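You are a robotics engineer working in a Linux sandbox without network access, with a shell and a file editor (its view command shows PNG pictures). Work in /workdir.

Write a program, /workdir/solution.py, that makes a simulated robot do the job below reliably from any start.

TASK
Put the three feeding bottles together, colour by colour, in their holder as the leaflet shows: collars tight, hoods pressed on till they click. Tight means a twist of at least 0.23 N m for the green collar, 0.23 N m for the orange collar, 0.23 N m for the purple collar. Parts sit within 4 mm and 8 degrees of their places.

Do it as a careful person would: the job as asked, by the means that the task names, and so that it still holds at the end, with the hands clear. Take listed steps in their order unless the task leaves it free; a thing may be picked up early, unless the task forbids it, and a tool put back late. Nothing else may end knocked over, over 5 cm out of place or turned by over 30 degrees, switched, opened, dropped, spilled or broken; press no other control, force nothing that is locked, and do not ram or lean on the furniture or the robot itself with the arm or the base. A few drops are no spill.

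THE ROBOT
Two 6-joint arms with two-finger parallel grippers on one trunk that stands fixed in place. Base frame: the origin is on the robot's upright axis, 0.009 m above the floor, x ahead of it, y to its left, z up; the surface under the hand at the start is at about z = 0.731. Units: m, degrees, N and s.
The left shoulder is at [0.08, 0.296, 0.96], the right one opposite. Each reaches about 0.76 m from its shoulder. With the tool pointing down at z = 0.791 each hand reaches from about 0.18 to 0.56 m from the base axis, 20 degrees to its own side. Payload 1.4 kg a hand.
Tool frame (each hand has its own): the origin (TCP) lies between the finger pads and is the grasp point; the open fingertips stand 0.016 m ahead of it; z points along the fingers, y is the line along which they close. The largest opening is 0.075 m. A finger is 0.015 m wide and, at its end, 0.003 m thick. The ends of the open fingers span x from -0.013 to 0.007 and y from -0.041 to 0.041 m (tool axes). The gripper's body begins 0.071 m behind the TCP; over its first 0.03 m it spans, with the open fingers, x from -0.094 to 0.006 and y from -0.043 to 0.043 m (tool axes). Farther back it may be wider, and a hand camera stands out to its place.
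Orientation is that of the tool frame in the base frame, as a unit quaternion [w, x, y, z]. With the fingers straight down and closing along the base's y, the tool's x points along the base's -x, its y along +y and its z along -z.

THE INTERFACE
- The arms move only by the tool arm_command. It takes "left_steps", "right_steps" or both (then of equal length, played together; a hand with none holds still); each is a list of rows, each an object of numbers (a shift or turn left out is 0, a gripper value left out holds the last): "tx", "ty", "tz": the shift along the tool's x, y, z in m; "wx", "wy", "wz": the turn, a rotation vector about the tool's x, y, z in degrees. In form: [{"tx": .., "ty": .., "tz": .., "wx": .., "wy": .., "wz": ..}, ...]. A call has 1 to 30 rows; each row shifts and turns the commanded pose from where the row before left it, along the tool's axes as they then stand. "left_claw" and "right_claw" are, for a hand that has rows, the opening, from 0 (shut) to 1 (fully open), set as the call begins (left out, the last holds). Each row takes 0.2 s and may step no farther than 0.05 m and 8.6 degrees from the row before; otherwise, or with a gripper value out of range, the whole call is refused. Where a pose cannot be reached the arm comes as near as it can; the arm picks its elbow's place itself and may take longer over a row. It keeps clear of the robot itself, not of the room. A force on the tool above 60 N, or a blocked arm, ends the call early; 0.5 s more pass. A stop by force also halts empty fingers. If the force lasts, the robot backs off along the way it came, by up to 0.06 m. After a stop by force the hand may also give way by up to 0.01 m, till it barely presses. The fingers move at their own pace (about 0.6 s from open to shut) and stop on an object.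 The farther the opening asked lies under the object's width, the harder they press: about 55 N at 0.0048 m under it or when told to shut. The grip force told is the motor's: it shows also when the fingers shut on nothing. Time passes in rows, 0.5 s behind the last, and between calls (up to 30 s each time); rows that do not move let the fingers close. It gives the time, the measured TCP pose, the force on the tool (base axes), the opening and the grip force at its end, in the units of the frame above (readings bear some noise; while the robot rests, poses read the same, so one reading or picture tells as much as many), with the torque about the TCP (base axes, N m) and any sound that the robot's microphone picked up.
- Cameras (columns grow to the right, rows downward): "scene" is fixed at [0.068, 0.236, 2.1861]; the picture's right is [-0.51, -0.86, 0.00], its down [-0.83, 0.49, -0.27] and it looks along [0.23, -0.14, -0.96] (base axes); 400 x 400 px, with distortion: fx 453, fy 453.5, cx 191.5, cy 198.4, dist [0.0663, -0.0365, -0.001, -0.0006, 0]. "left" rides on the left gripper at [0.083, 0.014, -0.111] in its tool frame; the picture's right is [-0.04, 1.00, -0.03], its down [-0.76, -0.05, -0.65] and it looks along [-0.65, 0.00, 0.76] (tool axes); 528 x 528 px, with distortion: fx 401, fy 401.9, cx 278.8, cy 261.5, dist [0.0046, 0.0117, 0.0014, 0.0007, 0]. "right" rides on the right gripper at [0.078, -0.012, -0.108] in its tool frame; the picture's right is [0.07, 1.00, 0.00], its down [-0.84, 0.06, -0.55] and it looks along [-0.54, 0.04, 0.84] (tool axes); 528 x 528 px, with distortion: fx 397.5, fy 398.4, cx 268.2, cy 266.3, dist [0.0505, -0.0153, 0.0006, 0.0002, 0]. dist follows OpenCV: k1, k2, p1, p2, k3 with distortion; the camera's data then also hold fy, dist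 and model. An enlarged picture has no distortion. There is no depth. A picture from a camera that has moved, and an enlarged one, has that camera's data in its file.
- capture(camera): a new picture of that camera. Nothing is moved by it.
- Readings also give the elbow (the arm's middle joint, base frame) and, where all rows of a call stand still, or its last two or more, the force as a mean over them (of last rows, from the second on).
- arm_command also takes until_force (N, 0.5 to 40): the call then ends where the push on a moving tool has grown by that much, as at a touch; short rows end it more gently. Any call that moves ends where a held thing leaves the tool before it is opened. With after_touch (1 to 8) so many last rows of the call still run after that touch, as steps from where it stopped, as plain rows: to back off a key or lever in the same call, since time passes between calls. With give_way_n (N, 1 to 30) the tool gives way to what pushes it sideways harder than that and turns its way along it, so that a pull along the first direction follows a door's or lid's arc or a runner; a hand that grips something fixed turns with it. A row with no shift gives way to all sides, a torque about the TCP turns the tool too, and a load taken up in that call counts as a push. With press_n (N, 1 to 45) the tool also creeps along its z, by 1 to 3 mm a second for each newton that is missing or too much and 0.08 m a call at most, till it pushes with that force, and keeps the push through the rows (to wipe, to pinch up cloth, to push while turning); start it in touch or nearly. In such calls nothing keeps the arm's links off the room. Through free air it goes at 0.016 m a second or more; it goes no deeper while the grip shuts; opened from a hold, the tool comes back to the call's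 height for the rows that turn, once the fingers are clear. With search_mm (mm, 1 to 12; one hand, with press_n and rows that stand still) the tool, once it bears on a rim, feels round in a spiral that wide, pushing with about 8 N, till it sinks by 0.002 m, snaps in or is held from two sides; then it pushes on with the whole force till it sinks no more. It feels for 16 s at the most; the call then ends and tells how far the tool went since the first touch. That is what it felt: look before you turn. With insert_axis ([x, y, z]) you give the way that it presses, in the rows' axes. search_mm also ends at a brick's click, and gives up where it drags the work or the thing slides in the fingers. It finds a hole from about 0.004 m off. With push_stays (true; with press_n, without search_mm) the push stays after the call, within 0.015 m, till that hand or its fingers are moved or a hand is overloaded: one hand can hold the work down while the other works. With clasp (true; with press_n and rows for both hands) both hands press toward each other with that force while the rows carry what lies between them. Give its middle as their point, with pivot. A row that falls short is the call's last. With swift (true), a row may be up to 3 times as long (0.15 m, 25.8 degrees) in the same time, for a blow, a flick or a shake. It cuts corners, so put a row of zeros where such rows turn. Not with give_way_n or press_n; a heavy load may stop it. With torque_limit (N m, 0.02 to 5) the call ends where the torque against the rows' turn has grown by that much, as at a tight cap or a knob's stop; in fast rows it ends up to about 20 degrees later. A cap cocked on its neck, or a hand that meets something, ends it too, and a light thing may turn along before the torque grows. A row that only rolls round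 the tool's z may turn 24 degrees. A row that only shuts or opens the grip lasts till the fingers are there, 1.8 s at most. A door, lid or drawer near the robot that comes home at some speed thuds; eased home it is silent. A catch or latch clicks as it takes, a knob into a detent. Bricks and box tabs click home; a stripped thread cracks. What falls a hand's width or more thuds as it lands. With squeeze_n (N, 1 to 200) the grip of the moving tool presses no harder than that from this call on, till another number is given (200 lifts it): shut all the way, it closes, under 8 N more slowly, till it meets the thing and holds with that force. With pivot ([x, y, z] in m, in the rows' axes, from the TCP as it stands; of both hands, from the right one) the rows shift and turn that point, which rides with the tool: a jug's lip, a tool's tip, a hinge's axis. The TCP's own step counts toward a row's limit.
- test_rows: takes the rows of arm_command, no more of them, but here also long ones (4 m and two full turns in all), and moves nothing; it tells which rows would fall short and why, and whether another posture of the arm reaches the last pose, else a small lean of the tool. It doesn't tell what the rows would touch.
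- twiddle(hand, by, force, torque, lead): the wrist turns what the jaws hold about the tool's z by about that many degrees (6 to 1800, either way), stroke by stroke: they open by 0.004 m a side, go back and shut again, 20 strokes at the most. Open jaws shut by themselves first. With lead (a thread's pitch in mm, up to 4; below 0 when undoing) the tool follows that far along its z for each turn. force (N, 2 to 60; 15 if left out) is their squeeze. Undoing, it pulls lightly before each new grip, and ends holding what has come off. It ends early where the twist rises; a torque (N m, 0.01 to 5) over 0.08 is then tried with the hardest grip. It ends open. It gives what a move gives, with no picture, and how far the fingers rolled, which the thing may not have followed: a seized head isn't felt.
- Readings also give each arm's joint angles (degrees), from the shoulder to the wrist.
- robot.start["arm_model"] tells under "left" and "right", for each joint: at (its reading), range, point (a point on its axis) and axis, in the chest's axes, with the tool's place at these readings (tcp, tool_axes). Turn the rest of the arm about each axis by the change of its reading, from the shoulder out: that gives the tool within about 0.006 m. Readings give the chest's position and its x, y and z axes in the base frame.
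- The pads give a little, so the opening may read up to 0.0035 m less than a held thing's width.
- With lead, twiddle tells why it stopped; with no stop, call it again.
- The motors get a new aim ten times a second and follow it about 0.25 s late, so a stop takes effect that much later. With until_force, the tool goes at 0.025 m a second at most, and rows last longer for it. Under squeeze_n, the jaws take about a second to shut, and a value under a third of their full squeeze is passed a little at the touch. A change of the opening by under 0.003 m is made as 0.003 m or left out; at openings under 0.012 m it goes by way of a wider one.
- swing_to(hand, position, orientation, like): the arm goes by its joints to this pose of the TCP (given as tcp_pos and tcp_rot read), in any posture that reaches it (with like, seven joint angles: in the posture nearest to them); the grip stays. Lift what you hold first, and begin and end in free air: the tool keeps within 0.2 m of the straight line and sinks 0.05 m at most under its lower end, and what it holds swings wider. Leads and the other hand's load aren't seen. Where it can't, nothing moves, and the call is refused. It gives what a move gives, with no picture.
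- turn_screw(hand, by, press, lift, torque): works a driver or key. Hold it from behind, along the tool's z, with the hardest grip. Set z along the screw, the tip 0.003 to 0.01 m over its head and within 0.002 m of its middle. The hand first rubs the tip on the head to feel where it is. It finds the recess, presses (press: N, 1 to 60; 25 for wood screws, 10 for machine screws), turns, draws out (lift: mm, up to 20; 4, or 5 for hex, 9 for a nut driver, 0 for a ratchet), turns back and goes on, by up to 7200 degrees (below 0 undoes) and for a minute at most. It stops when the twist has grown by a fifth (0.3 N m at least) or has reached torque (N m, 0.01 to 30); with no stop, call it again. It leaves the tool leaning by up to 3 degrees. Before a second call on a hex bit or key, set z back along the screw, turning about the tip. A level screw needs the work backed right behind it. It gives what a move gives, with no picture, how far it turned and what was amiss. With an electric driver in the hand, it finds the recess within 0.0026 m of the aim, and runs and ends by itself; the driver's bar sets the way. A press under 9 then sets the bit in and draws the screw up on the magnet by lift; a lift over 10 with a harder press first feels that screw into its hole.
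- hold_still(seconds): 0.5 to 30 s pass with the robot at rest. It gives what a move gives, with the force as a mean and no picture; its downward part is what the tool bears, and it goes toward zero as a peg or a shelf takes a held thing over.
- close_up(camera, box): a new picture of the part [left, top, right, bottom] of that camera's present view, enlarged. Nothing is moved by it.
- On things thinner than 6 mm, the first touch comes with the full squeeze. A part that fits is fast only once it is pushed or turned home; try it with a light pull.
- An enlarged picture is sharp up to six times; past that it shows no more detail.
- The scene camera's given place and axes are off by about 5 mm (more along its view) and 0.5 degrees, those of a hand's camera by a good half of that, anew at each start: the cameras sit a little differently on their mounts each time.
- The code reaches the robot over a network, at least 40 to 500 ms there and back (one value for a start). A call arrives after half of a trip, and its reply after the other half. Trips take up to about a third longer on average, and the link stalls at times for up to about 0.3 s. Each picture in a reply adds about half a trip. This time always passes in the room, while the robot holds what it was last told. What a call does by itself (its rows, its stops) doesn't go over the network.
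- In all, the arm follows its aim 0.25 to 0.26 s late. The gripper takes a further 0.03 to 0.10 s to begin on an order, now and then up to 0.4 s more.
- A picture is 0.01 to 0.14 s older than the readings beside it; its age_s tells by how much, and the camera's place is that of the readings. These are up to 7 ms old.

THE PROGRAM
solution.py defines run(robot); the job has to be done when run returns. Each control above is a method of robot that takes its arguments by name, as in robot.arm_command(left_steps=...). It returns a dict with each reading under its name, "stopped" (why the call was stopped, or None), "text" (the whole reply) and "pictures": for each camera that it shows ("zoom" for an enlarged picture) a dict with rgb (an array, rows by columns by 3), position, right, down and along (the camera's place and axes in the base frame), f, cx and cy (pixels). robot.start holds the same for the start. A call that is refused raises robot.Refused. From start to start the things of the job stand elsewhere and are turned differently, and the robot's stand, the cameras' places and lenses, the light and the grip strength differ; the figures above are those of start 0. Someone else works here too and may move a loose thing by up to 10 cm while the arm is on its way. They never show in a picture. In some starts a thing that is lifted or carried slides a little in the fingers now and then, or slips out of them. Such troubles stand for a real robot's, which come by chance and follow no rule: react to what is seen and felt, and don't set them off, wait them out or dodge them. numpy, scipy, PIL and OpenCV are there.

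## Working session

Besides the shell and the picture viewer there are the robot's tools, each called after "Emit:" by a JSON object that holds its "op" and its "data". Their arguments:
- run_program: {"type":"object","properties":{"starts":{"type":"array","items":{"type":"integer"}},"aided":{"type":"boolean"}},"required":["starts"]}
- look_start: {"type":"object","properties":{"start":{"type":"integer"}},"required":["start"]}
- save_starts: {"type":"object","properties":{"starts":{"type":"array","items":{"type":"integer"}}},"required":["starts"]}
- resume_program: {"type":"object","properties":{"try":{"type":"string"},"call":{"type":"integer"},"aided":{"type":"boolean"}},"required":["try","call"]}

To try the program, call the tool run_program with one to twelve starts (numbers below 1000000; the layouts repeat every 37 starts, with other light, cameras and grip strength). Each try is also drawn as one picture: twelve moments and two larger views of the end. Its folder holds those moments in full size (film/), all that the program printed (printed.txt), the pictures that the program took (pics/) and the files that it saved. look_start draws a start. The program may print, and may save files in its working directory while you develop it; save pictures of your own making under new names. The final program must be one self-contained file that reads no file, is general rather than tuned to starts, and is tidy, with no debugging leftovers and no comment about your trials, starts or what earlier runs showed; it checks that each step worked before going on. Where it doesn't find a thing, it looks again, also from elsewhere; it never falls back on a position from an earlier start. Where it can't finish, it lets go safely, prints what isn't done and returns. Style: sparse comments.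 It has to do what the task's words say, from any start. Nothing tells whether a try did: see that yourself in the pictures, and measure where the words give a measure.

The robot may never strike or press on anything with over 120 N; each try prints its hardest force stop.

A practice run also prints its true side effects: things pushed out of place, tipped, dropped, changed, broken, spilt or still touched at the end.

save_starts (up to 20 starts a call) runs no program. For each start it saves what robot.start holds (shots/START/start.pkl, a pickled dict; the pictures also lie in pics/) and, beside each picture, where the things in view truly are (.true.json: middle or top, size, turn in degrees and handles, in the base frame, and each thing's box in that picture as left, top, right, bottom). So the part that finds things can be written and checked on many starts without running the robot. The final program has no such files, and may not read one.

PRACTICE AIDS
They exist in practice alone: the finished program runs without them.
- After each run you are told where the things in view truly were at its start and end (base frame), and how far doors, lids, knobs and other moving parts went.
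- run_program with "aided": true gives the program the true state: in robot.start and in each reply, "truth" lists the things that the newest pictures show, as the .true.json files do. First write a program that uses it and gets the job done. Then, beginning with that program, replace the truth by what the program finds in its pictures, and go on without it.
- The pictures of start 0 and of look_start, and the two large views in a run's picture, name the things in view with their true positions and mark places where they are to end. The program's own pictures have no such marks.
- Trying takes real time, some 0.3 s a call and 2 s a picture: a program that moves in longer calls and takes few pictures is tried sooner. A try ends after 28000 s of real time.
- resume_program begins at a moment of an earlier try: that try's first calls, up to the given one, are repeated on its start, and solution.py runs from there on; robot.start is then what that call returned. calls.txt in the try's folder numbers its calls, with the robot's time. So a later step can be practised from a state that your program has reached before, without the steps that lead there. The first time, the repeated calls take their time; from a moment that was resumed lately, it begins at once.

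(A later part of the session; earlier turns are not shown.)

```bash
cd /workdir; cat src/e_look.py; cat src/c_world.py
```

```text
# ---------------------------------------------------------------- looking and getting about

class Load:
    """A thing in a hand, and its pose T in the tool frame."""

    def __init__(self, thing, T):
        self.thing, self.T = thing, T


class Cell:
    """The two arms in their surroundings."""

    def __init__(self, robot):
        self.robot, self.world = robot, World()
        self.arms = self.left, self.right = Arm(robot, "left"), Arm(robot, "right")
        self.parts = {kind: [Thing(kind, "cream" if kind == "nipple" else c) for c in COLOURS]
                      for kind in ("ring",) + KINDS}
        self.stacks = [[ring] for ring in self.parts["ring"]]

    def other(self, arm):
        return self.right if arm is self.left else self.left

    def balls(self, arm, T, opening, load=None):
        own = hand_balls(opening)
        if load:
            shape, s = load.thing.shape, self.world.scale
            rim = [(shape.radius * np.cos(a), shape.radius * np.sin(a), z) for a in np.arange(8) * np.pi / 4
                   for z in (0, shape.height / 2)] + [(0, 0, 0)]
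            own = np.vstack([own, np.c_[apply(load.T, np.array(rim) * s), np.full(len(rim), 0.002)]])
        X = own[:, :3] @ np.swapaxes(T[..., :3, :3], -1, -2) + T[..., None, :3, 3]
        hand = np.concatenate([X, np.broadcast_to(own[:, 3:], X.shape[:-1] + (1,))], -1)
        return np.concatenate([hand, arm_balls(arm.base, inverse(arm.base, T))], -2)

    def clearance(self, arm, T, opening=OPEN, ignore=(), load=None):
        return gaps(self.world, self.balls(arm, T, opening, load), ignore).min(-1)

    def routes(self, arm, goal):
        """Joint paths to a posture, the direct one first, then over higher and nearer ways."""
        def lifted(q, up, back):
            for share in (1, 0.7, 0.4, 0.2):
                T = arm.tcp(q)
                T[:3, 3] += share * (UP * up - back * np.r_[np.cos(q[0]), np.sin(q[0]), 0])
                via = inverse(arm.base, T)
                if slack(via) > -12 * DEG:
                    return np.clip(via, LOW, HIGH)
            return q

        yield arm.eased(arm.aim, goal)
        for up, back in ((0.04, 0), (0.08, 0.01), (0.12, 0.03), (0.1, 0.1), (0.18, 0.08), (0.24, 0.14)):
            stops = [arm.aim, lifted(arm.aim, up, back), lifted(goal, up, back), goal]
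            yield [q for a, b in zip(stops, stops[1:]) for q in arm.eased(a, b)]

    def go(self, arm, T, opening=None, ignore=()):
        """Takes the tool through free air to the true pose T."""
        rated = []
        for path in self.routes(arm, arm.cal.joints(T) - arm.droop):
            poses = np.array([arm.cal.tool(q) for q in path])
            gap = self.clearance(arm, poses, max(opening or 0, arm.opening), ignore, arm.load)
            ends = [gap[i] - 0.003 + 0.15 * np.linalg.norm(poses[:, :2, 3] - poses[i, :2, 3], axis=1) for i in (0, -1)]
            spare = (gap - np.minimum(np.minimum(*ends), 0.03)).min()
            if spare >= 0 and arm.allowed(path):
                return arm.travel(path, opening=opening)
            if spare < 0 < gap[2:].min(initial=1):
                rated.append((spare, path))
        for _, path in sorted(rated, key=lambda r: -r[0]):
            if arm.allowed(path):
                log('tight route', _)  #DEV
                return arm.travel(path, opening=opening)
        raise Trouble(f"no free way for the {arm.name} arm")

    def park(self, arm):
        heading = arm.side * 35 * DEG
        T = pose(arm.base + rot(UP * heading) @ [0.24, 0, 0.06], attitude(heading, 10 * DEG))
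        if np.linalg.norm(arm.tool[:3, 3] - T[:3, 3]) > 0.05:
            self.go(arm, T)

    def snap(self, arm):
        view = View(self.world, arm.cal, self.robot.capture(camera=arm.name)["pictures"][arm.name], arm.opening,
                    arm.load)
        if arm.opening > 0.07 and len(arm.cal.tips) < 12:
            arm.cal.note_fingertips(*view.picture.fingertips(arm.cal.given_mount, arm.opening))
        return view

    def look(self, arm, reach=10):
        world, view = self.world, self.snap(arm)
        world.register(view, reach)
        if world.surveyed:
            seen = {t.place for t in view.matches}
            groups = [[t for t in world.things if t.place is place]
                      for place in dict.fromkeys(t.place for t in view.missed) if place not in seen]
            if sum(world.recapture(view, group) for group in groups):
                world.register(view, reach)
            del world.views[world.surveyed:-24]
        arm.read, arm.play = view.read, view.play.x
        show(view)  #DEV
        return view

    def viewpoint(self, arm, point, distance, turn=0, tilt=15, roll=0):
        """A tool pose whose camera shows the point, as near to the wished distance and attitude as can be."""
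        bearing = np.arctan2(*(point - arm.base)[1::-1])
        wishes = np.array([(d, a, b, c) for d in (1, 0.85, 0.7, 1.25) for a in range(-90, 91, 15)
                           for b in range(-15, 51, 5) for c in {roll, roll / 2, 0}])
        mount = arm.cal.mount
        sight = mount[:3, :3] @ unit(np.array([0, -0.3, 1]))
        T = np.array([pose(point, attitude(bearing + a * DEG, b * DEG, c * DEG))
                      @ pose(-mount[:3, 3] - sight * d * distance) for d, a, b, c in wishes])
        low = (self.balls(arm, T, OPEN) @ [0, 0, 1, -1]).min(-1) - self.world.height(TRAY)
        ok = (slack(arm.cal.joints(T)) > 2 * DEG) & (self.clearance(arm, T, load=arm.load) > 0.035)
        ok &= low > (0.15 if self.world.bench is not None else np.where(np.hypot(T[:, 0, 3], T[:, 1, 3]) > 0.5, 0.31, 0.2))
        if not ok.any():
            raise Trouble(f"the {arm.name} camera can't be brought to look there")
        cost = (((wishes - [1, turn, tilt, roll]) / [0.15, 30, 15, 40]) ** 2).sum(1)
        return T[np.argmin(np.where(ok, cost, np.inf))]

    def visit(self, arm, *wish, **more):
        try:
            self.go(arm, self.viewpoint(arm, *wish, **more), None if arm.load else OPEN)
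        except Trouble as trouble:
            log('visit', trouble)  #DEV
            return False
        return True

    def lost(self, things):
        return [t for t in things if t not in self.world.things]

    def sightings(self, view, things):
        found = []
        for thing in {str(t): t for t in things}.values():
            level = HOLDER if thing.kind == "ring" else TRAY
            found += [(thing, view, match, level) for match in self.world.sweep(view, thing, thing.colour, level)]
        return found

    def adopt(self, sightings, things):
        """Enters the likeliest sighting of each lost thing into the map."""
        world = self.world
        spots = [view.standing(t.shape, apply(match.T, t.shape.middle), level)[:3, 3] for t, view, match, level in sightings]
        support = [match.quality + 0.04 * min(3, sum(str(t) == str(like) and flat(p, spot) < 0.02 and m.quality > 0.58
                                                     for (t, _, m, _), p in zip(sightings, spots)))
                   for (like, _, match, _), spot in zip(sightings, spots)]
        used = []
        for i in np.argsort(support)[::-1]:
            like, view, match, level = sightings[i]
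            thing = next((t for t in self.lost(things) if str(t) == str(like)), None)
            apart = all(flat(t.p, spots[i]) > 0.8 * (t.shape.radius + like.shape.radius) for t in world.things)
            if thing and apart and support[i] > 0.73 and not view.explains(like, match):
                world.put(thing, pose(spots[i]), level, 1.0)
                view.matches[thing] = match
                used.append(i)
                log('adopt', thing, thing.p, match.quality, support[i])  #DEV
        sightings[:] = [s for i, s in enumerate(sightings) if i not in used]
        world.adjust(3, 5)
        return bool(used)

    def scan(self, arm, things):
        """Looks over the arm's side of the table till each of the things has been seen from two places."""
        world, views, sightings = self.world, [], []
        for bearing, far, turn in ((0, 0.3, 0), (-40, 0.38, 0), (-5, 0.45, 0), (-10, 0.2, 0), (-45, 0.55, 0),
                                   (30, 0.27, 0), (-40, 0.22, 0), (15, 0.5, 0), (5, 0.22, 60), (-20, 0.6, 0),
                                   (0, 0.42, 45), (-30, 0.45, -45), (25, 0.42, -45), (-25, 0.3, 45), (40, 0.45, 0)):
            point = np.r_[(arm.base + rot(UP * bearing * arm.side * DEG) @ [far, 0, 0])[:2], world.height(TRAY)]
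            unsure = [t for t in things if sum(t in v.matches for v in views) < 2]
            if not self.lost(things):
                if not unsure:
                    return
                point, turn = unsure[0].middle, 30 * (len(views) % 3 - 1)
            if not self.visit(arm, point, 0.45 if self.lost(things) else 0.35, turn, 0):
                continue
            views.append(self.look(arm, 16 if any(v.matches for v in world.views if v.cal is arm.cal) else 40))
            for thing in world.things:
                if sum((thing in v.missed) - (thing in v.matches) for v in world.views) >= 0:
                    log('doubt', thing)  #DEV
                    world.forget(thing)
            sightings += self.sightings(views[-1], self.lost(things))
            if self.adopt(sightings, things):
                for view in views:
                    world.register(view, 16)
        for thing in self.lost(things):
            fellows = [t.p for t in world.things if t.kind == thing.kind]
            if thing.kind == "ring" or not fellows:
                raise Trouble(f"the {thing} can't be found")
            thing.place = Unknown(np.mean(fellows, 0), [1.0] * 3)

    def calibrate(self, arm, things):
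        """Looks at known things in very different postures, which brings out the arm's errors."""
        wishes = ((0.3, 45, 20, 0), (0.28, -45, 25, 0), (0.26, 0, 5, -60), (0.28, 0, 10, 60), (0.25, 0, 40, 0))
        for wish, group in zip(wishes, [things] * 3 + [self.parts["ring"]] * 2):
            if self.visit(arm, np.mean([t.middle for t in group], 0), *wish):
                self.look(arm, 16)
        for view in [v for v in self.world.views if v.cal is arm.cal]:
            self.world.register(view)

    def survey(self):
        world, parts = self.world, self.parts
        for arm in self.arms:
            arm.anchor()
        for arm, things in ((self.left, parts["bottle"] + parts["nipple"]), (self.right, parts["collar"] + parts["hood"])):
            self.park(self.other(arm))
            self.scan(arm, parts["ring"] + things)
            centre = parts["ring"][1].p
            world.bench = pose(centre, rot(UP * 0.7 * np.arctan2(centre[1], centre[0])))
            self.calibrate(arm, things)
        left, right = (np.median([t.p for t in parts[kind]], 0) for kind in ("nipple", "collar"))
        world.bench = pose(parts["ring"][1].p, rot(UP * np.arctan2(right[0] - left[0], left[1] - right[1])))
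        self.aisle = (left + right) / 2
        world.surveyed = len(world.views)

    def sight(self, arm, things):
        """Whether one of the things is seen in its place, from here or else from farther off."""
        if any(t in self.world.views[-1].matches for t in things):
            return True
        back = arm.tool
        seen = self.visit(arm, things[-1].middle, 0.26) and set(things) & set(self.look(arm).matches)
        if seen:
            self.go(arm, back)
        return bool(seen)

    def viewer(self, point):
        """The free arm that is best placed to look at a point; the other one makes way."""
        arm = min(self.arms, key=lambda a: bool(a.load) + abs(flat(point, a.base) - 0.35))
        self.park(self.other(arm))
        return arm

    def likeliest(self, view, thing, T, riders):
        """The best match for a thing near a pose, also if it leans or is upside down."""
        shape, middle = thing.shape, apply(T, thing.shape.middle)
        others = [(rider, view.seen(pose(UP * rise) @ T)) for rider, rise in riders] + view.others()

        def tried(lean, toward):
            guess = view.seen(turned(T, T[:3, :3] @ rot(UP * toward * DEG) @ [lean * DEG, 0, 0], middle))
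            match = view.picture.find(shape, thing.colour, guess, 50, others, 0.15)
            return view.picture.fit(shape, thing.colour, match.T, others, 0.15)

        best = tried(0, 0)
        if best.quality < 0.8 and thing.kind != "ring":
            leans = [(180, 0)] + [(lean, a) for lean, step in ((18, 60), (38, 45)) for a in range(0, 360, step)]
            rival = max((tried(*lean) for lean in leans), key=lambda m: m.quality * min(1, m.shown / 0.5))
            best = rival if rival.quality > best.quality + 0.12 else best
        return best

    def examine(self, arm, thing, T, riders):
        """Checks a sighting from close by and enters the thing into the map if it holds."""
        world, shape, sights = self.world, thing.shape, []
        for turn, tilt in ((-40, 10), (40, 10), (0, 35), (0, -5)):
            if len(sights) == 2 or not self.visit(arm, apply(T, shape.middle), 0.24, turn, tilt):
                continue
            view = self.look(arm)
            match = self.likeliest(view, thing, T, riders)
            log('examine', thing, match.quality, match.shown, view.placed(match.T)[:3, 3], view.placed(match.T)[:3, 2])  #DEV
            if match.quality > 0.55 and match.shown > 0.25:
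                sights.append((view, match))
                T = view.placed(match.T)
            elif match.shown > 0.6 and match.quality < 0.4 and not sights:
                break
        if len(sights) < 2:
            return False
        axis = unit(sum(v.placed(m.T)[:3, 2] * m.shown for v, m in sights))
        world.put(thing, pose(T[:3, 3], np.eye(3) if axis[2] > np.cos(5 * DEG) else rot(swing(UP, axis))), None, 0.02)
        for view, match in sights:
            own = view.placed(match.T)[:3, :3]
            match.X = match.X @ (thing.R.T @ rot(swing(own[:, 2], thing.R[:, 2])) @ own).T
            view.matches[thing] = match
        world.adjust(3, 5)
        log('examined', thing, thing.p, thing.R[:, 2], [m.miss for _, m in sights], (thing.p[2] - world.height(TRAY)) * 1000); brief(thing.kind[-6:])  #DEV
        twin = any(np.linalg.norm(t.middle - thing.middle) < 0.02 for t in world.things
                   if t is not thing and t.colour == thing.colour)
        if twin or max(m.miss for _, m in sights) > 2:
            world.forget(thing)
            return False
        level = min((TRAY, TABLE, HOLDER), key=lambda z: abs(world.height(z) - thing.p[2]))
        if thing.R[2, 2] == 1 and abs(world.height(level) - thing.p[2]) < 0.003:
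            thing.level = level
        return True

    def hunt(self, thing, riders=()):
        """Searches for a thing that has been moved or has fallen, outward from where it last was."""
        world, last = self.world, np.r_[thing.middle[:2], self.world.height(TRAY) + 0.03]
        if thing.level == HOLDER and self.examine(self.viewer(last), thing, thing.T, riders):
< truncated lines 278-292 >
...)
                    log('hunt', thing, len(attitudes), key, [(round(float(m.quality), 2), view.placed(m.T)[:3, 3]) for m in matches])  #DEV
                    for match in sorted(matches, key=lambda m: -m.quality)[:2]:
                        if self.examine(arm, thing, view.placed(match.T), riders):
                            return
            brief(thing.kind[-6:])  #DEV
        raise Trouble(f"the {thing} can't be found")


# ---------------------------------------------------------------- the map and the arms' true geometry

TRAY, TABLE, HOLDER = 0.0, -0.004, 0.0043
PLAY = np.array([0.2, 0.1, 0.08, 0.12, 0.15, 0.12]) * DEG


class Unknown:
    """Numbers to be estimated, with the spread of their prior."""

    def __init__(self, value, spread):
        self.x = np.array(value, float)
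        self.prior, self.spread = self.x.copy(), np.array(spread, float)


class Thing:
    """A part or a ring of the holder. With a level it stands upright; a ring and its parts share one place."""

    def __init__(self, kind, colour):
        self.kind, self.colour, self.fast = kind, colour, False
        self.place, self.rise, self.R, self.level = None, 0.0, np.eye(3), None

    def __str__(self):
        return self.kind if self.kind == "nipple" else f"{self.colour} {self.kind}"

    @property
    def shape(self):
        return SHAPES[self.kind]

    @property
    def p(self):
        return self.place.x + UP * self.rise

    @property
    def T(self):
        return pose(self.p, self.R)

    @property
    def middle(self):
        return apply(self.T, self.shape.middle)


class Calibration:
    """How an arm truly stands at given readings: joint offsets, base shift and turn, sag and camera mount."""

    def __init__(self, base, mount):
        self.base, self.given_mount, self.tips, self.casts = base, mount, [], []
        self.error = Unknown(np.zeros(20), np.r_[np.array([1, 1, 1.5, 3, 3, 3]) * DEG, [0.01] * 3,
                                                 np.array([0.4, 1.2, 0.2]) * DEG, np.array([0.04, 0.25]) * DEG,
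                                                 [0.003] * 3, [0.4 * DEG] * 3])
        self.error.x[12:14] = self.error.prior[12:14] = np.array([0.05, 0.45]) * DEG

    def note_fingertips(self, shift, sure):
        if sure > 0.8 and np.abs(shift).max() < 0.012:
            self.tips.append(shift)
            self.error.prior[14:17] = np.median(self.tips, 0)
            self.error.spread[14:17] = 0.0006 if len(self.tips) > 2 else 0.002

    @property
    def mount(self):
        return pose(self.error.x[14:17], rot(self.error.x[17:20])) @ self.given_mount

    @property
    def stand(self):
        return pose(self.error.x[6:9]) @ turned(np.eye(4), self.error.x[9:12], self.base)

    def loads(self, q):
        return gravity_torque(self.base, q)[:, None] * np.repeat(np.eye(2), 3, 0)

    def offsets(self, q):
        return self.error.x[:6] + self.loads(q) @ self.error.x[12:14]

    def tool(self, q):
        return self.stand @ chain(self.base, q + self.offsets(q))[0]

    def joints(self, T):
        """The readings at which the tool truly has the pose T (or each of many similar poses)."""
        q = inverse(self.base, inv(self.stand) @ T)
        return q - self.offsets(np.median(q.reshape(-1, 6), 0))

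    def camera(self, q):
        """The camera's pose, and its shift and turn (own axes) by the errors and by the joints' play."""
        tool, points, axes = chain(self.base, q + self.offsets(q))
        C = tool @ self.mount

        def turn(axes, points):
            return np.c_[np.cross(axes, C[:3, 3] - points) @ C[:3, :3], axes @ C[:3, :3]].T

        def shift(axes):
            return np.c_[axes @ C[:3, :3], 0 * axes].T

        joints, own = turn(axes, points), tool[:3, :3].T
        return self.stand @ C, np.hstack([joints, shift(np.eye(3)), turn(np.eye(3), self.base),
                                          joints @ self.loads(q), shift(own), turn(own, tool[:3, 3]), joints])


class View:
    """A picture with the posture that it was taken in and the landmarks matched in it."""

    def __init__(self, world, cal, pic, opening, load):
        self.world, self.cal, self.load = world, cal, load
        self.read = inverse(cal.base, camera_pose(pic) @ inv(cal.given_mount))
        cal.casts.append(colour_cast(pic["rgb"]))
        self.picture = Picture(pic, cal.mount, opening, np.median(cal.casts[:12], 0))
        self.play = Unknown(np.zeros(6), PLAY)
        self.matches, self.missed = {}, []

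    @property
    def tool(self):
        return self.cal.tool(self.read + self.play.x)

    @property
    def camera(self):
        return self.tool @ self.cal.mount

    def seen(self, T):
        T = inv(self.camera) @ T
        return pose(T[:3, 3] / self.world.scale, T[:3, :3])

    def placed(self, T):
        return self.camera @ pose(T[:3, 3] * self.world.scale, T[:3, :3])

    def on_level(self, x, z):
        """Where the line of sight through x meets the height z."""
        C = self.camera
        d = C[:3, :3] @ unit(x)
        return C[:3, 3] + d * (z - C[2, 3]) / min(d[2], -0.05)

    def standing(self, shape, x, level, R=np.eye(3)):
        """The pose of a shape that rests on a level, if its middle is seen toward x."""
        s = self.world.scale
        return pose(self.on_level(x, self.world.height(level) + shape.depth(R) * s) - R @ shape.middle * s, R)

    def others(self, but=None):
        held = [(self.load.thing.shape, self.tool @ self.load.T)] if self.load and self.load.thing is not but else []
        return [(shape, self.seen(T)) for shape, T in [(t.shape, t.T) for t in self.world.things if t is not but] + held]

    def explains(self, like, match, share=1.0):
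        """Whether the colour of a match belongs to another thing that is known."""
        sight = unit(apply(match.T, like.shape.painted.mean(0)))
        alike = [t for t in self.world.things if t.colour == like.colour or (like.kind, t.kind) == ("nipple", CLOSED)]
        return any(np.linalg.norm(np.cross(sight, apply(self.seen(t.T), t.shape.painted)), axis=1).min()
                   < share * t.shape.radius for t in alike)


class World:
    def __init__(self):
        self.common = Unknown([1.0, 0.745], [0.06, 0.02])
        self.things, self.views = [], []
        self.bench, self.surveyed = None, 0

    @property
    def scale(self):
        return self.common.x[0]

    def height(self, level):
        return self.common.x[1] + level * self.scale

    def remove(self, thing):
        """Takes a thing off the map; the views so far keep it as it stood."""
        former = copy.copy(thing)
        for view in self.views:
            if thing in view.matches:
                view.matches[former] = view.matches.pop(thing)
        self.things = [t for t in self.things if t is not thing]

    def forget(self, thing):
        """Strikes out a thing that was seen by mistake."""
        for view in self.views:
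            view.matches.pop(thing, None)
            view.missed = [t for t in view.missed if t is not thing]
        self.remove(thing)

    def put(self, thing, T, level=None, spread=0.002):
        self.remove(thing)
        thing.place, thing.rise, thing.level = Unknown(T[:3, 3], [spread] * 3), 0.0, level
        thing.R = T[:3, :3] if level is None else np.eye(3)
        self.things.append(thing)

    def mount(self, thing, ring, rise):
        self.put(thing, ring.T, HOLDER)
        thing.place, thing.rise = ring.place, rise

    def loosen(self, things):
        """Frees things that may have shifted a little from the views so far."""
        for place in dict.fromkeys(t.place for t in things):
            fresh = Unknown(place.x, [0.003] * 3)
            for thing in [t for t in self.things if t.place is place]:
                self.remove(thing)
                thing.place = fresh
                self.things.append(thing)

    def adjust(self, rounds=2, tolerance=1.0):
        """Bundle adjustment of the landmarks, the scale and both arms over all views."""
        levels = {t.place: t.level for v in self.views for t in v.matches}
        unknowns = [self.common, *dict.fromkeys(v.cal.error for v in self.views), *levels,
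                    *(v.play for v in self.views)]
        ends = np.cumsum([len(u.x) for u in unknowns])
        index = {u: np.arange(e - len(u.x), e) for u, e in zip(unknowns, ends)}
        for _ in range(rounds):
            H = np.diag(np.concatenate([u.spread ** -2 for u in unknowns]))
            g = np.concatenate([(u.x - u.prior) / u.spread ** 2 for u in unknowns])
            for place, level in levels.items():
                if level is None:
                    continue
                i = np.r_[index[place][2], 0, 1]
                J = np.array([1, -level, -1]) / 0.0003
                r = (place.x[2] - self.height(level)) / 0.0003
                w = 1 / (1 + (r / 4 / tolerance) ** 2)
                H[np.ix_(i, i)] += w * np.outer(J, J)
                g[i] += w * J * r
            for v in self.views:
                C, moves = v.cal.camera(v.read + v.play.x)
                for t, match in v.matches.items():
                    T = inv(C) @ t.T
                    T[:3, 3] /= self.scale
                    r, J = v.picture.misses(match, T)
                    match.miss = np.sqrt(np.average(r * r, weights=match.w))
                    Hm, gm = normal_equations(J, r, match.w)
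                    D = np.zeros((6, 30))
                    D[:3, :26] = np.cross(T[:3, 3], moves[3:].T).T - moves[:3] / self.scale
                    D[3:, :26] = -moves[3:]
                    D[:3, 26:] = np.c_[C[:3, :3].T, -T[:3, 3]] / self.scale
                    i = np.r_[index[v.cal.error], index[v.play], index[t.place], 0]
                    w = 0.5 / (1 + (match.miss / tolerance) ** 2)
                    H[np.ix_(i, i)] += w * D.T @ Hm @ D
                    g[i] += w * D.T @ gm
            step = np.linalg.solve(H, g)
            for u in unknowns:
                u.x = u.x - step[index[u]]

    def register(self, view, reach=10):
        """Matches the landmarks where they are expected in a view and adjusts everything to it."""
        picture, things, others = view.picture, self.things, view.others()
        marks = [i for i, t in enumerate(things) if picture.visible(*others[i])[-1] > 0.25]
        if marks:
            total = sum(picture.scores(things[i].shape, things[i].colour, others[i][1], reach,
                                       others[:i] + others[i + 1:]) for i in marks)
            by = 2 * (np.array(cv2.minMaxLoc(cv2.GaussianBlur(total, (0, 0), reach / 12))[3]) - reach)
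            turn = picture.shift(np.mean([unit(others[i][1][:3, 3]) for i in marks], 0), by * (total.max() > 0.03))
            others[:len(things)] = [(shape, turn @ T) for shape, T in others[:len(things)]]
        fits = {things[i]: picture.fit(things[i].shape, things[i].colour, others[i][1], others[:i] + others[i + 1:],
                                       reaches=(reach / 2, 3, 2, 2)) for i in marks}
        view.fits = fits  #DEV
        matches = {t: m for t, m in fits.items() if m.quality > 0.5 and m.quality * m.shown > 0.15}
        filled = {t.place for t in matches if t.kind != "ring"}
        matches = {t: m for t, m in matches.items() if t.kind != "ring" or t.place not in filled}
        if view not in self.views:
            self.views.append(view)
        view.matches = matches
        self.adjust(1, 5)
        self.adjust(2)
        shifted = [t for t, m in matches.items() if m.miss > 0.9 and m.quality > 0.7]
        if shifted and self.surveyed:
            view.matches = {}
            self.loosen(shifted)
            view.matches = matches
            self.adjust(1, 5)
            self.adjust(2)
        for v in self.views:
            v.matches = {t: m for t, m in v.matches.items() if m.miss < 1.5}
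        view.missed = [t for t, m in fits.items() if m.quality < 0.45 and m.shown > 0.5]

    def recapture(self, view, things):
        """Follows things that share a place to where a view shows them, if that is close by."""
        picture, shifts = view.picture, []
        for t in things:
            T, middle = view.seen(t.T), apply(t.T, t.shape.middle * self.scale)
            reach = min(40, int(4 / np.linalg.norm(T[:3, 3])))
            shifts += [view.on_level(apply(G, t.shape.middle), middle[2]) - middle for key in (t.colour, None)
                       for score, G in picture.peaks(t.shape, key, T, reach, view.others(t)) if score > 0.05]
        place, start = things[0].place, things[0].place.x

        def quality(shift):
            place.x = start + shift
            fits = [picture.fit(t.shape, t.colour, view.seen(t.T), view.others(t)) for t in things]
            place.x = start
            return max(m.quality * min(1, m.shown / 0.4) for m in fits)

        best, shift = max(((quality(s), s) for s in shifts if np.linalg.norm(s) < 0.025), key=lambda r: r[0],
                          default=(0, 0))
        log('recapture', things[-1], best, shift * 1000)  #DEV
        if best > 0.6:
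            self.loosen(things)
            things[0].place.x = things[0].place.prior = start + shift
        return best > 0.6

    def sweep(self, view, thing, key, level, attitudes=(np.eye(3),), riders=()):
        """Searches a whole view for a thing; riders are shapes that stand on it, with their heights."""
        picture, shape, peaks, taken, found = view.picture, thing.shape, [], [], []
        grid = np.array([(u, v) for u in range(44, picture.size[0], 88) for v in range(44, picture.size[1], 88)])
        for T in (view.standing(shape, ray, level, R) for ray in picture.rays(grid) for R in attitudes):
            if flat(T[:3, 3], view.camera[:3, 3]) < 0.6:
                peaks += picture.peaks(shape, key, view.seen(T), 28, count=3)
        for score, T in sorted(peaks, key=lambda p: -p[0]):
            if score < 0.06 or len(taken) == 7 + 2 * len(attitudes):
                break
            if view.explains(thing, Match(T), 0.5):
                continue
            T = view.standing(shape, apply(T, shape.middle), level, view.placed(T)[:3, :3])
            if all(flat(T[:3, 3], S[:3, 3]) > 0.012 or T[:3, 2] @ S[:3, 2] < 0.99 for S in taken):
                taken.append(T)
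                others = [(rider, view.seen(pose(UP * rise) @ T)) for rider, rise in riders] + view.others()
                match = picture.fit(shape, thing.colour, view.seen(T), others, 0.04 if abs(T[2, 2]) > 0.99 else 0.2)
                T = view.standing(shape, apply(match.T, shape.middle), level, T[:3, :3])
                size = np.linalg.norm(view.seen(T)[:3, 3]) / np.linalg.norm(match.T[:3, 3])
                if match.quality > 0.5 and match.shown > (0.3 if riders else 0.5) and 0.85 < size < 1.17:
                    found.append(match)
        return [match for match in found if not view.explains(thing, match, 0.7)]
```

```bash
cd /workdir; sed -n 270,300p src/e_look.py; cat src/d_arm.py
```

```text
        if thing.R[2, 2] == 1 and abs(world.height(level) - thing.p[2]) < 0.003:
            thing.level = level
        return True

    def hunt(self, thing, riders=()):
        """Searches for a thing that has been moved or has fallen, outward from where it last was."""
        world, last = self.world, np.r_[thing.middle[:2], self.world.height(TRAY) + 0.03]
        if thing.level == HOLDER and self.examine(self.viewer(last), thing, thing.T, riders):
            return
        lying = rot([0, (113 if thing.kind == "nipple" else 90) * DEG, 0])
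        fallen = [rot(UP * a * DEG) @ lying for a in range(0, 360, 30)] + [rot([0, np.pi, 0])]
        level, postures = (HOLDER, [[np.eye(3)]]) if thing.kind == "ring" else (TRAY, [[np.eye(3)], fallen])
        around = [last + rot(UP * a * DEG) @ [far, 0, 0] for far, step in ((0.12, 90), (0.28, 45))
                  for a in range(0, 360, step)]
        for point, distance, turn, tilt in ([(last, 0.36, 0, 0), (last, 0.36, 50, -10), (last, 0.36, -50, -10)]
                                            + [(p, 0.4, 0, -5) for p in around]):
            arm = self.viewer(point)
            if not self.visit(arm, point, distance, turn, tilt):
                continue
            view = self.look(arm)
            for attitudes in postures:
                for key in (thing.colour, None):
                    matches = world.sweep(view, thing, key, level, attitudes, riders)
                    log('hunt', thing, len(attitudes), key, [(round(float(m.quality), 2), view.placed(m.T)[:3, 3]) for m in matches])  #DEV
                    for match in sorted(matches, key=lambda m: -m.quality)[:2]:
                        if self.examine(arm, thing, view.placed(match.T), riders):
                            return
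            brief(thing.kind[-6:])  #DEV
        raise Trouble(f"the {thing} can't be found")


# ---------------------------------------------------------------- moving an arm

OPEN = 0.075
PAD = np.array([0.0, 0.0, 0.008])
STIFFNESS = np.array([80.0, 80, 80, 10, 10, 10])
SHAKE = np.array([0.7, 0.75, -1.2, 1.1, -1.1, -1.1]) * DEG
FADE = np.linspace(2.7, 1.4, 9)


class Arm:
    """Drives one arm along joint paths and keeps track of where it is aimed."""

    def __init__(self, robot, name):
        self.robot, self.name, self.side = robot, name, 1 if name == "left" else -1
        start = robot.start
        points = start["arm_model"][name]["point"]
        self.base = np.r_[points[0][:2], points[1][2]] + start["chest position"]
        self.note(start)
        self.cal = Calibration(self.base, inv(self.tcp(self.read)) @ camera_pose(start["pictures"][name]))
        self.aim, self.sent = self.read, self.tcp(self.read)
        self.droop, self.play = np.array([0, 0.1, 0.1, 0.1, 0, 0]) * DEG, np.zeros(6)
        self.load, self.clicked = None, False

    def tcp(self, q):
        return chain(self.base, q)[0]

    def note(self, reply):
        w, x, y, z = reply[self.name + "_tcp_rot"]
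        self.read = inverse(self.base, pose(reply[self.name + "_tcp_pos"], Rotation.from_quat([x, y, z, w]).as_matrix()))
        self.opening = reply[self.name + "_gripper_width"]
        self.force, self.moment = np.array(reply[self.name + "_force"]), np.array(reply[self.name + "_moment"])
        self.reply = reply
        return reply

    @property
    def tool(self):
        return self.cal.tool(self.read + self.play)

    def aim_for(self, T, force=np.zeros(3), at=np.zeros(3)):
        """The joint aim at which the soft arm truly has the pose T while it exerts a force at a point."""
        q = self.cal.joints(T) - self.play
        wrench = np.r_[force, np.cross(at - T[:3, 3], force)]
        return q - self.droop + jacobian(self.base, q + self.cal.offsets(q)).T @ wrench / STIFFNESS

    def pressing(self, T, force):
        """The aim for pressing down with the pads at T: as hard as asked, or as the soft joints allow."""
        at = T[:3, 3]
        lever = (at - chain(self.base, self.cal.joints(T))[1][3]) * [1, 1, 0]
        way = unit(lever) * np.clip(3 * (np.linalg.norm(lever) - 0.04), 0, 0.14) - UP
        give = np.linalg.norm((self.tcp(self.aim_for(T, force * way, at)) - self.tcp(self.aim_for(T)))[:3, 3])
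        return self.aim_for(T, force * way * min(1, 0.21 / give), apply(T, PAD))

    def ramp(self, q, rows):
        return [self.aim + (q - self.aim) * (i + 1) / rows for i in range(rows)]

    def rows(self, path):
        """Rows for a path, rounded as the robot takes them, and the pose that they end in."""
        T, steps = self.sent, []
        for q in path:
            D = inv(T) @ self.tcp(q)
            steps.append(np.r_[D[:3, 3].round(4), (rotvec(D[:3, :3]) / DEG).round(2)])
            T = T @ pose(steps[-1][:3], rot(steps[-1][3:] * DEG))
        long = (np.linalg.norm(np.reshape(steps, (-1, 2, 3)), axis=2) > [0.049, 8.5]).any()
        rows = [dict(zip(("tx", "ty", "tz", "wx", "wy", "wz"), map(float, s))) for s in steps]
        return {self.name + "_steps": rows}, {"swift": True} if long else {}, T

    def allowed(self, path):
        picks = np.unique(np.linspace(0, len(path) - 1, 30).round().astype(int))
        return "fall short" not in self.robot.test_rows(**self.rows([path[i] for i in picks])[0])["text"]

    def follow(self, path, opening=None, **options):
        if opening is not None:
            options[self.name + "_claw"] = float(np.clip(opening / OPEN, 0, 1))
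        for i in range(0, len(path), 30):
            rows, pace, end = self.rows(path[i:i + 30])
            try:
                reply = self.note(self.robot.arm_command(**rows, **pace, **options))
            except self.robot.Refused as refusal:
                raise Trouble(f"a move was refused ({refusal})") from None
            self.aim, self.sent = path[i:i + 30][-1], end
            sounds = " ".join(line for line in reply["text"].split("\n") if line.startswith("heard"))
            self.clicked |= "snap" in sounds or "click" in sounds
            if reply["stopped"] or "out of reach" in reply["text"]:
                self.anchor()
                if self.load and "left the tool" in reply["text"]:
                    raise Trouble(f"the {self.load.thing} slipped out of the {self.name} hand")
                raise Trouble(f"the {self.name} arm was stopped ({reply['stopped'] or 'out of reach'})")
        return reply

    def anchor(self):
        """Makes the aim known again by setting it to where the arm is."""
        self.aim, self.sent = self.read, self.tcp(self.read)
        x, y, z, w = Rotation.from_matrix(self.sent[:3, :3]).as_quat()
        with suppress(self.robot.Refused):
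            self.note(self.robot.swing_to(hand=self.name, position=self.sent[:3, 3].tolist(), orientation=[w, x, y, z]))

    def eased(self, a, b, pace=1.0):
        """A joint path from a to b that starts and ends gently."""
        twist = jacobian(self.base, (a + b) / 2) @ (b - a)
        need = max(np.linalg.norm(twist[:3]) / 0.03, np.linalg.norm(twist[3:]) / (5.3 * DEG), np.abs(b - a).max() / (8 * DEG))
        n = int(need / pace) + 2
        return [a + (b - a) * (1 - np.cos(np.pi * i / n)) / 2 for i in range(1, n + 1)]

    def travel(self, path, **options):
        self.play = self.play * np.exp(-(np.linalg.norm(path[-1] - self.aim) / (60 * DEG)) ** 2)
        self.follow(path, **options)

    def shaken(self, path):
        """Wiggles each joint along the path and fades out at its end, so that friction doesn't hold it aside."""
        size = SHAKE + np.eye(6)[1] * abs(gravity_torque(self.base, path[-1])[1]) * 0.09 * DEG
        sizes = np.r_[[2.5] * len(path), FADE, 0]
        return [q + size * k * (-1) ** i for i, (q, k) in enumerate(zip(path + path[-1:] * 10, sizes))]

    def glide(self, T, step=0.004, **options):
        """Goes straight and exactly to the true pose T."""
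        A = self.cal.tool(self.aim + self.droop + self.play)
        way, w = T[:3, 3] - A[:3, 3], rotvec(T[:3, :3] @ A[:3, :3].T)
        n = min(int(max(np.linalg.norm(way) / step, np.linalg.norm(w) / (2 * DEG))) + 1, 20)
        self.follow(self.shaken([self.aim_for(pose(A[:3, 3] + way * i / n, rot(w * i / n) @ A[:3, :3]))
                                 for i in range(1, n + 1)]), **options)

    def settle(self, T, tolerance=0.0012, tries=6, point=PAD, weights=np.diag([1, 1, 0.5])):
        """Comes to rest at T in free air, and learns how far the joints droop."""
        for i in range(tries):
            if np.linalg.norm(weights @ (apply(self.tool, point) - apply(T, point))) < tolerance * (0.85 + 0.15 * i):
                break
            self.glide(T)
            self.droop = np.clip(0.7 * self.droop + 0.3 * (self.read - self.aim), -0.4 * DEG, 0.5 * DEG)
            log('settle', weights @ (apply(self.tool, point) - apply(T, point)) * 1000, (self.read - self.aim) / DEG)  #DEV

    def stoop(self, T, point, height):
        """Comes lightly down on T by the shoulder alone, while friction holds the other joints where they settled.

        Gives how far a point in the tool frame stays above its goal."""
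        q, shoulder, goal = self.cal.joints(T), np.eye(6)[1] * DEG, apply(T, point)
        way = apply(self.cal.tool(q - shoulder), point) - apply(self.cal.tool(q), point)
        above = self.cal.tool(q - shoulder * height / way[2])
        self.glide(above)
        self.settle(above, 0.001, 7, point, np.eye(3) - np.outer(way / way[2] - 0.15 * UP, UP))
        for beyond in (-0.002, 0.0005, 0.001):
            left = apply(self.tool, point)[2] - goal[2]
            if left < 0.001:
                break
            path = self.ramp(self.aim + shoulder * (left + beyond) / way[2], int(left / 0.003) + 2)
            self.follow(path + path[-1:])
            log('stoop', (apply(self.tool, point) - goal) * 1000, (self.aim - self.read) / DEG, self.force)  #DEV
        return apply(self.tool, point)[2] - goal[2]

    def relax(self):
        self.follow(self.ramp(self.read - self.droop, 3))

    def jaws(self, opening, squeeze=200):
        self.follow([self.aim] * 2, opening, squeeze_n=squeeze)


# ---------------------------------------------------------------- keeping clear

FINGER_BALLS = np.array([(4, 13, 3), (-4, 13, 3), (4, 0, 6), (-15, 0, 6), (2, -18, 11), (-15, -18, 11),
                         (-33, -18, 11), (0, -36, 17), (-25, -36, 17), (-50, -36, 15), (-3, -55, 23),
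                         (-30, -55, 23), (-58, -55, 23), (-85, -58, 22)]) / 1000
BODY_BALLS = np.array([(x, y, -85, 21) for x in (-10, -44, -78) for y in (-32, 0, 32)]
                      + [(-44, 0, -120, 36), (-44, 0, -166, 45), (15, 0, -118, 12), (38, 0, -118, 14),
                         (60, 0, -118, 16), (88, 0, -115, 28)]) / 1000


def hand_balls(opening):
    x, z, thick = FINGER_BALLS.T
    return np.vstack([np.c_[x, side * (opening + thick) / 2, z, thick / 2] for side in (1, -1)] + [BODY_BALLS])


def arm_balls(base, q):
    """Balls round the forearm and wrist for one or many postures."""
    yaw, upper, fore, wrist = np.moveaxis(np.cumsum((q - ZERO)[..., :4] * [0, 1, 1, 1], -1) + q[..., :1] * [1, 0, 0, 0], -1, 0)

    def link(x, z, pitch):
        r = x * np.cos(pitch) + z * np.sin(pitch)
        return np.stack([r * np.cos(yaw), r * np.sin(yaw), z * np.cos(pitch) - x * np.sin(pitch), 0 * r], -1)

    elbow = np.r_[base, 0.045] + link(LINKS[1, 0], 0, 0 * yaw) + link(0, LINKS[2, 2], upper)
    reach = link(LINKS[3, 0], LINKS[3, 2], fore)
    return np.stack([elbow + reach * k / 4 for k in range(5)] + [elbow + reach + link(0.06, -0.074, wrist)], -2)


def box_gap(X, low, high):
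    d = np.maximum(low - X, X - high)
    return np.linalg.norm(np.maximum(d, 0), axis=-1) + np.minimum(d.max(-1), 0)


def gaps(world, balls, ignore=()):
    """How far each ball (x, y, z, radius) is from the things, the leaflet and the beam under the shoulders."""
    X, s, floor = balls[..., :3], world.scale, world.height(TRAY)
    gap = box_gap(X, [-0.2, -0.52, 0.83], [0.15, 0.52, 0.9])
    for t in world.things:
        if t not in ignore:
            x = apply(inv(t.T), X)
            rz = np.stack([np.hypot(x[..., 0], x[..., 1]), x[..., 2]], -1)
            gap = np.minimum(gap, box_gap(rz, [-1, 0], [t.shape.radius * s, t.shape.height * s]))
    if world.bench is not None:
        ahead, aside, up = np.moveaxis(apply(inv(world.bench), X), -1, 0)
        gap = np.minimum(gap, np.max([(0.13 + 0.5 * up - ahead) * 0.9, np.abs(aside) - 0.25, up - 0.28], 0))
    rim = np.where(balls[..., 3] > 0.006, 0.012, -0.008)
    return np.minimum(gap, X[..., 2] - floor - rim) - balls[..., 3]
```

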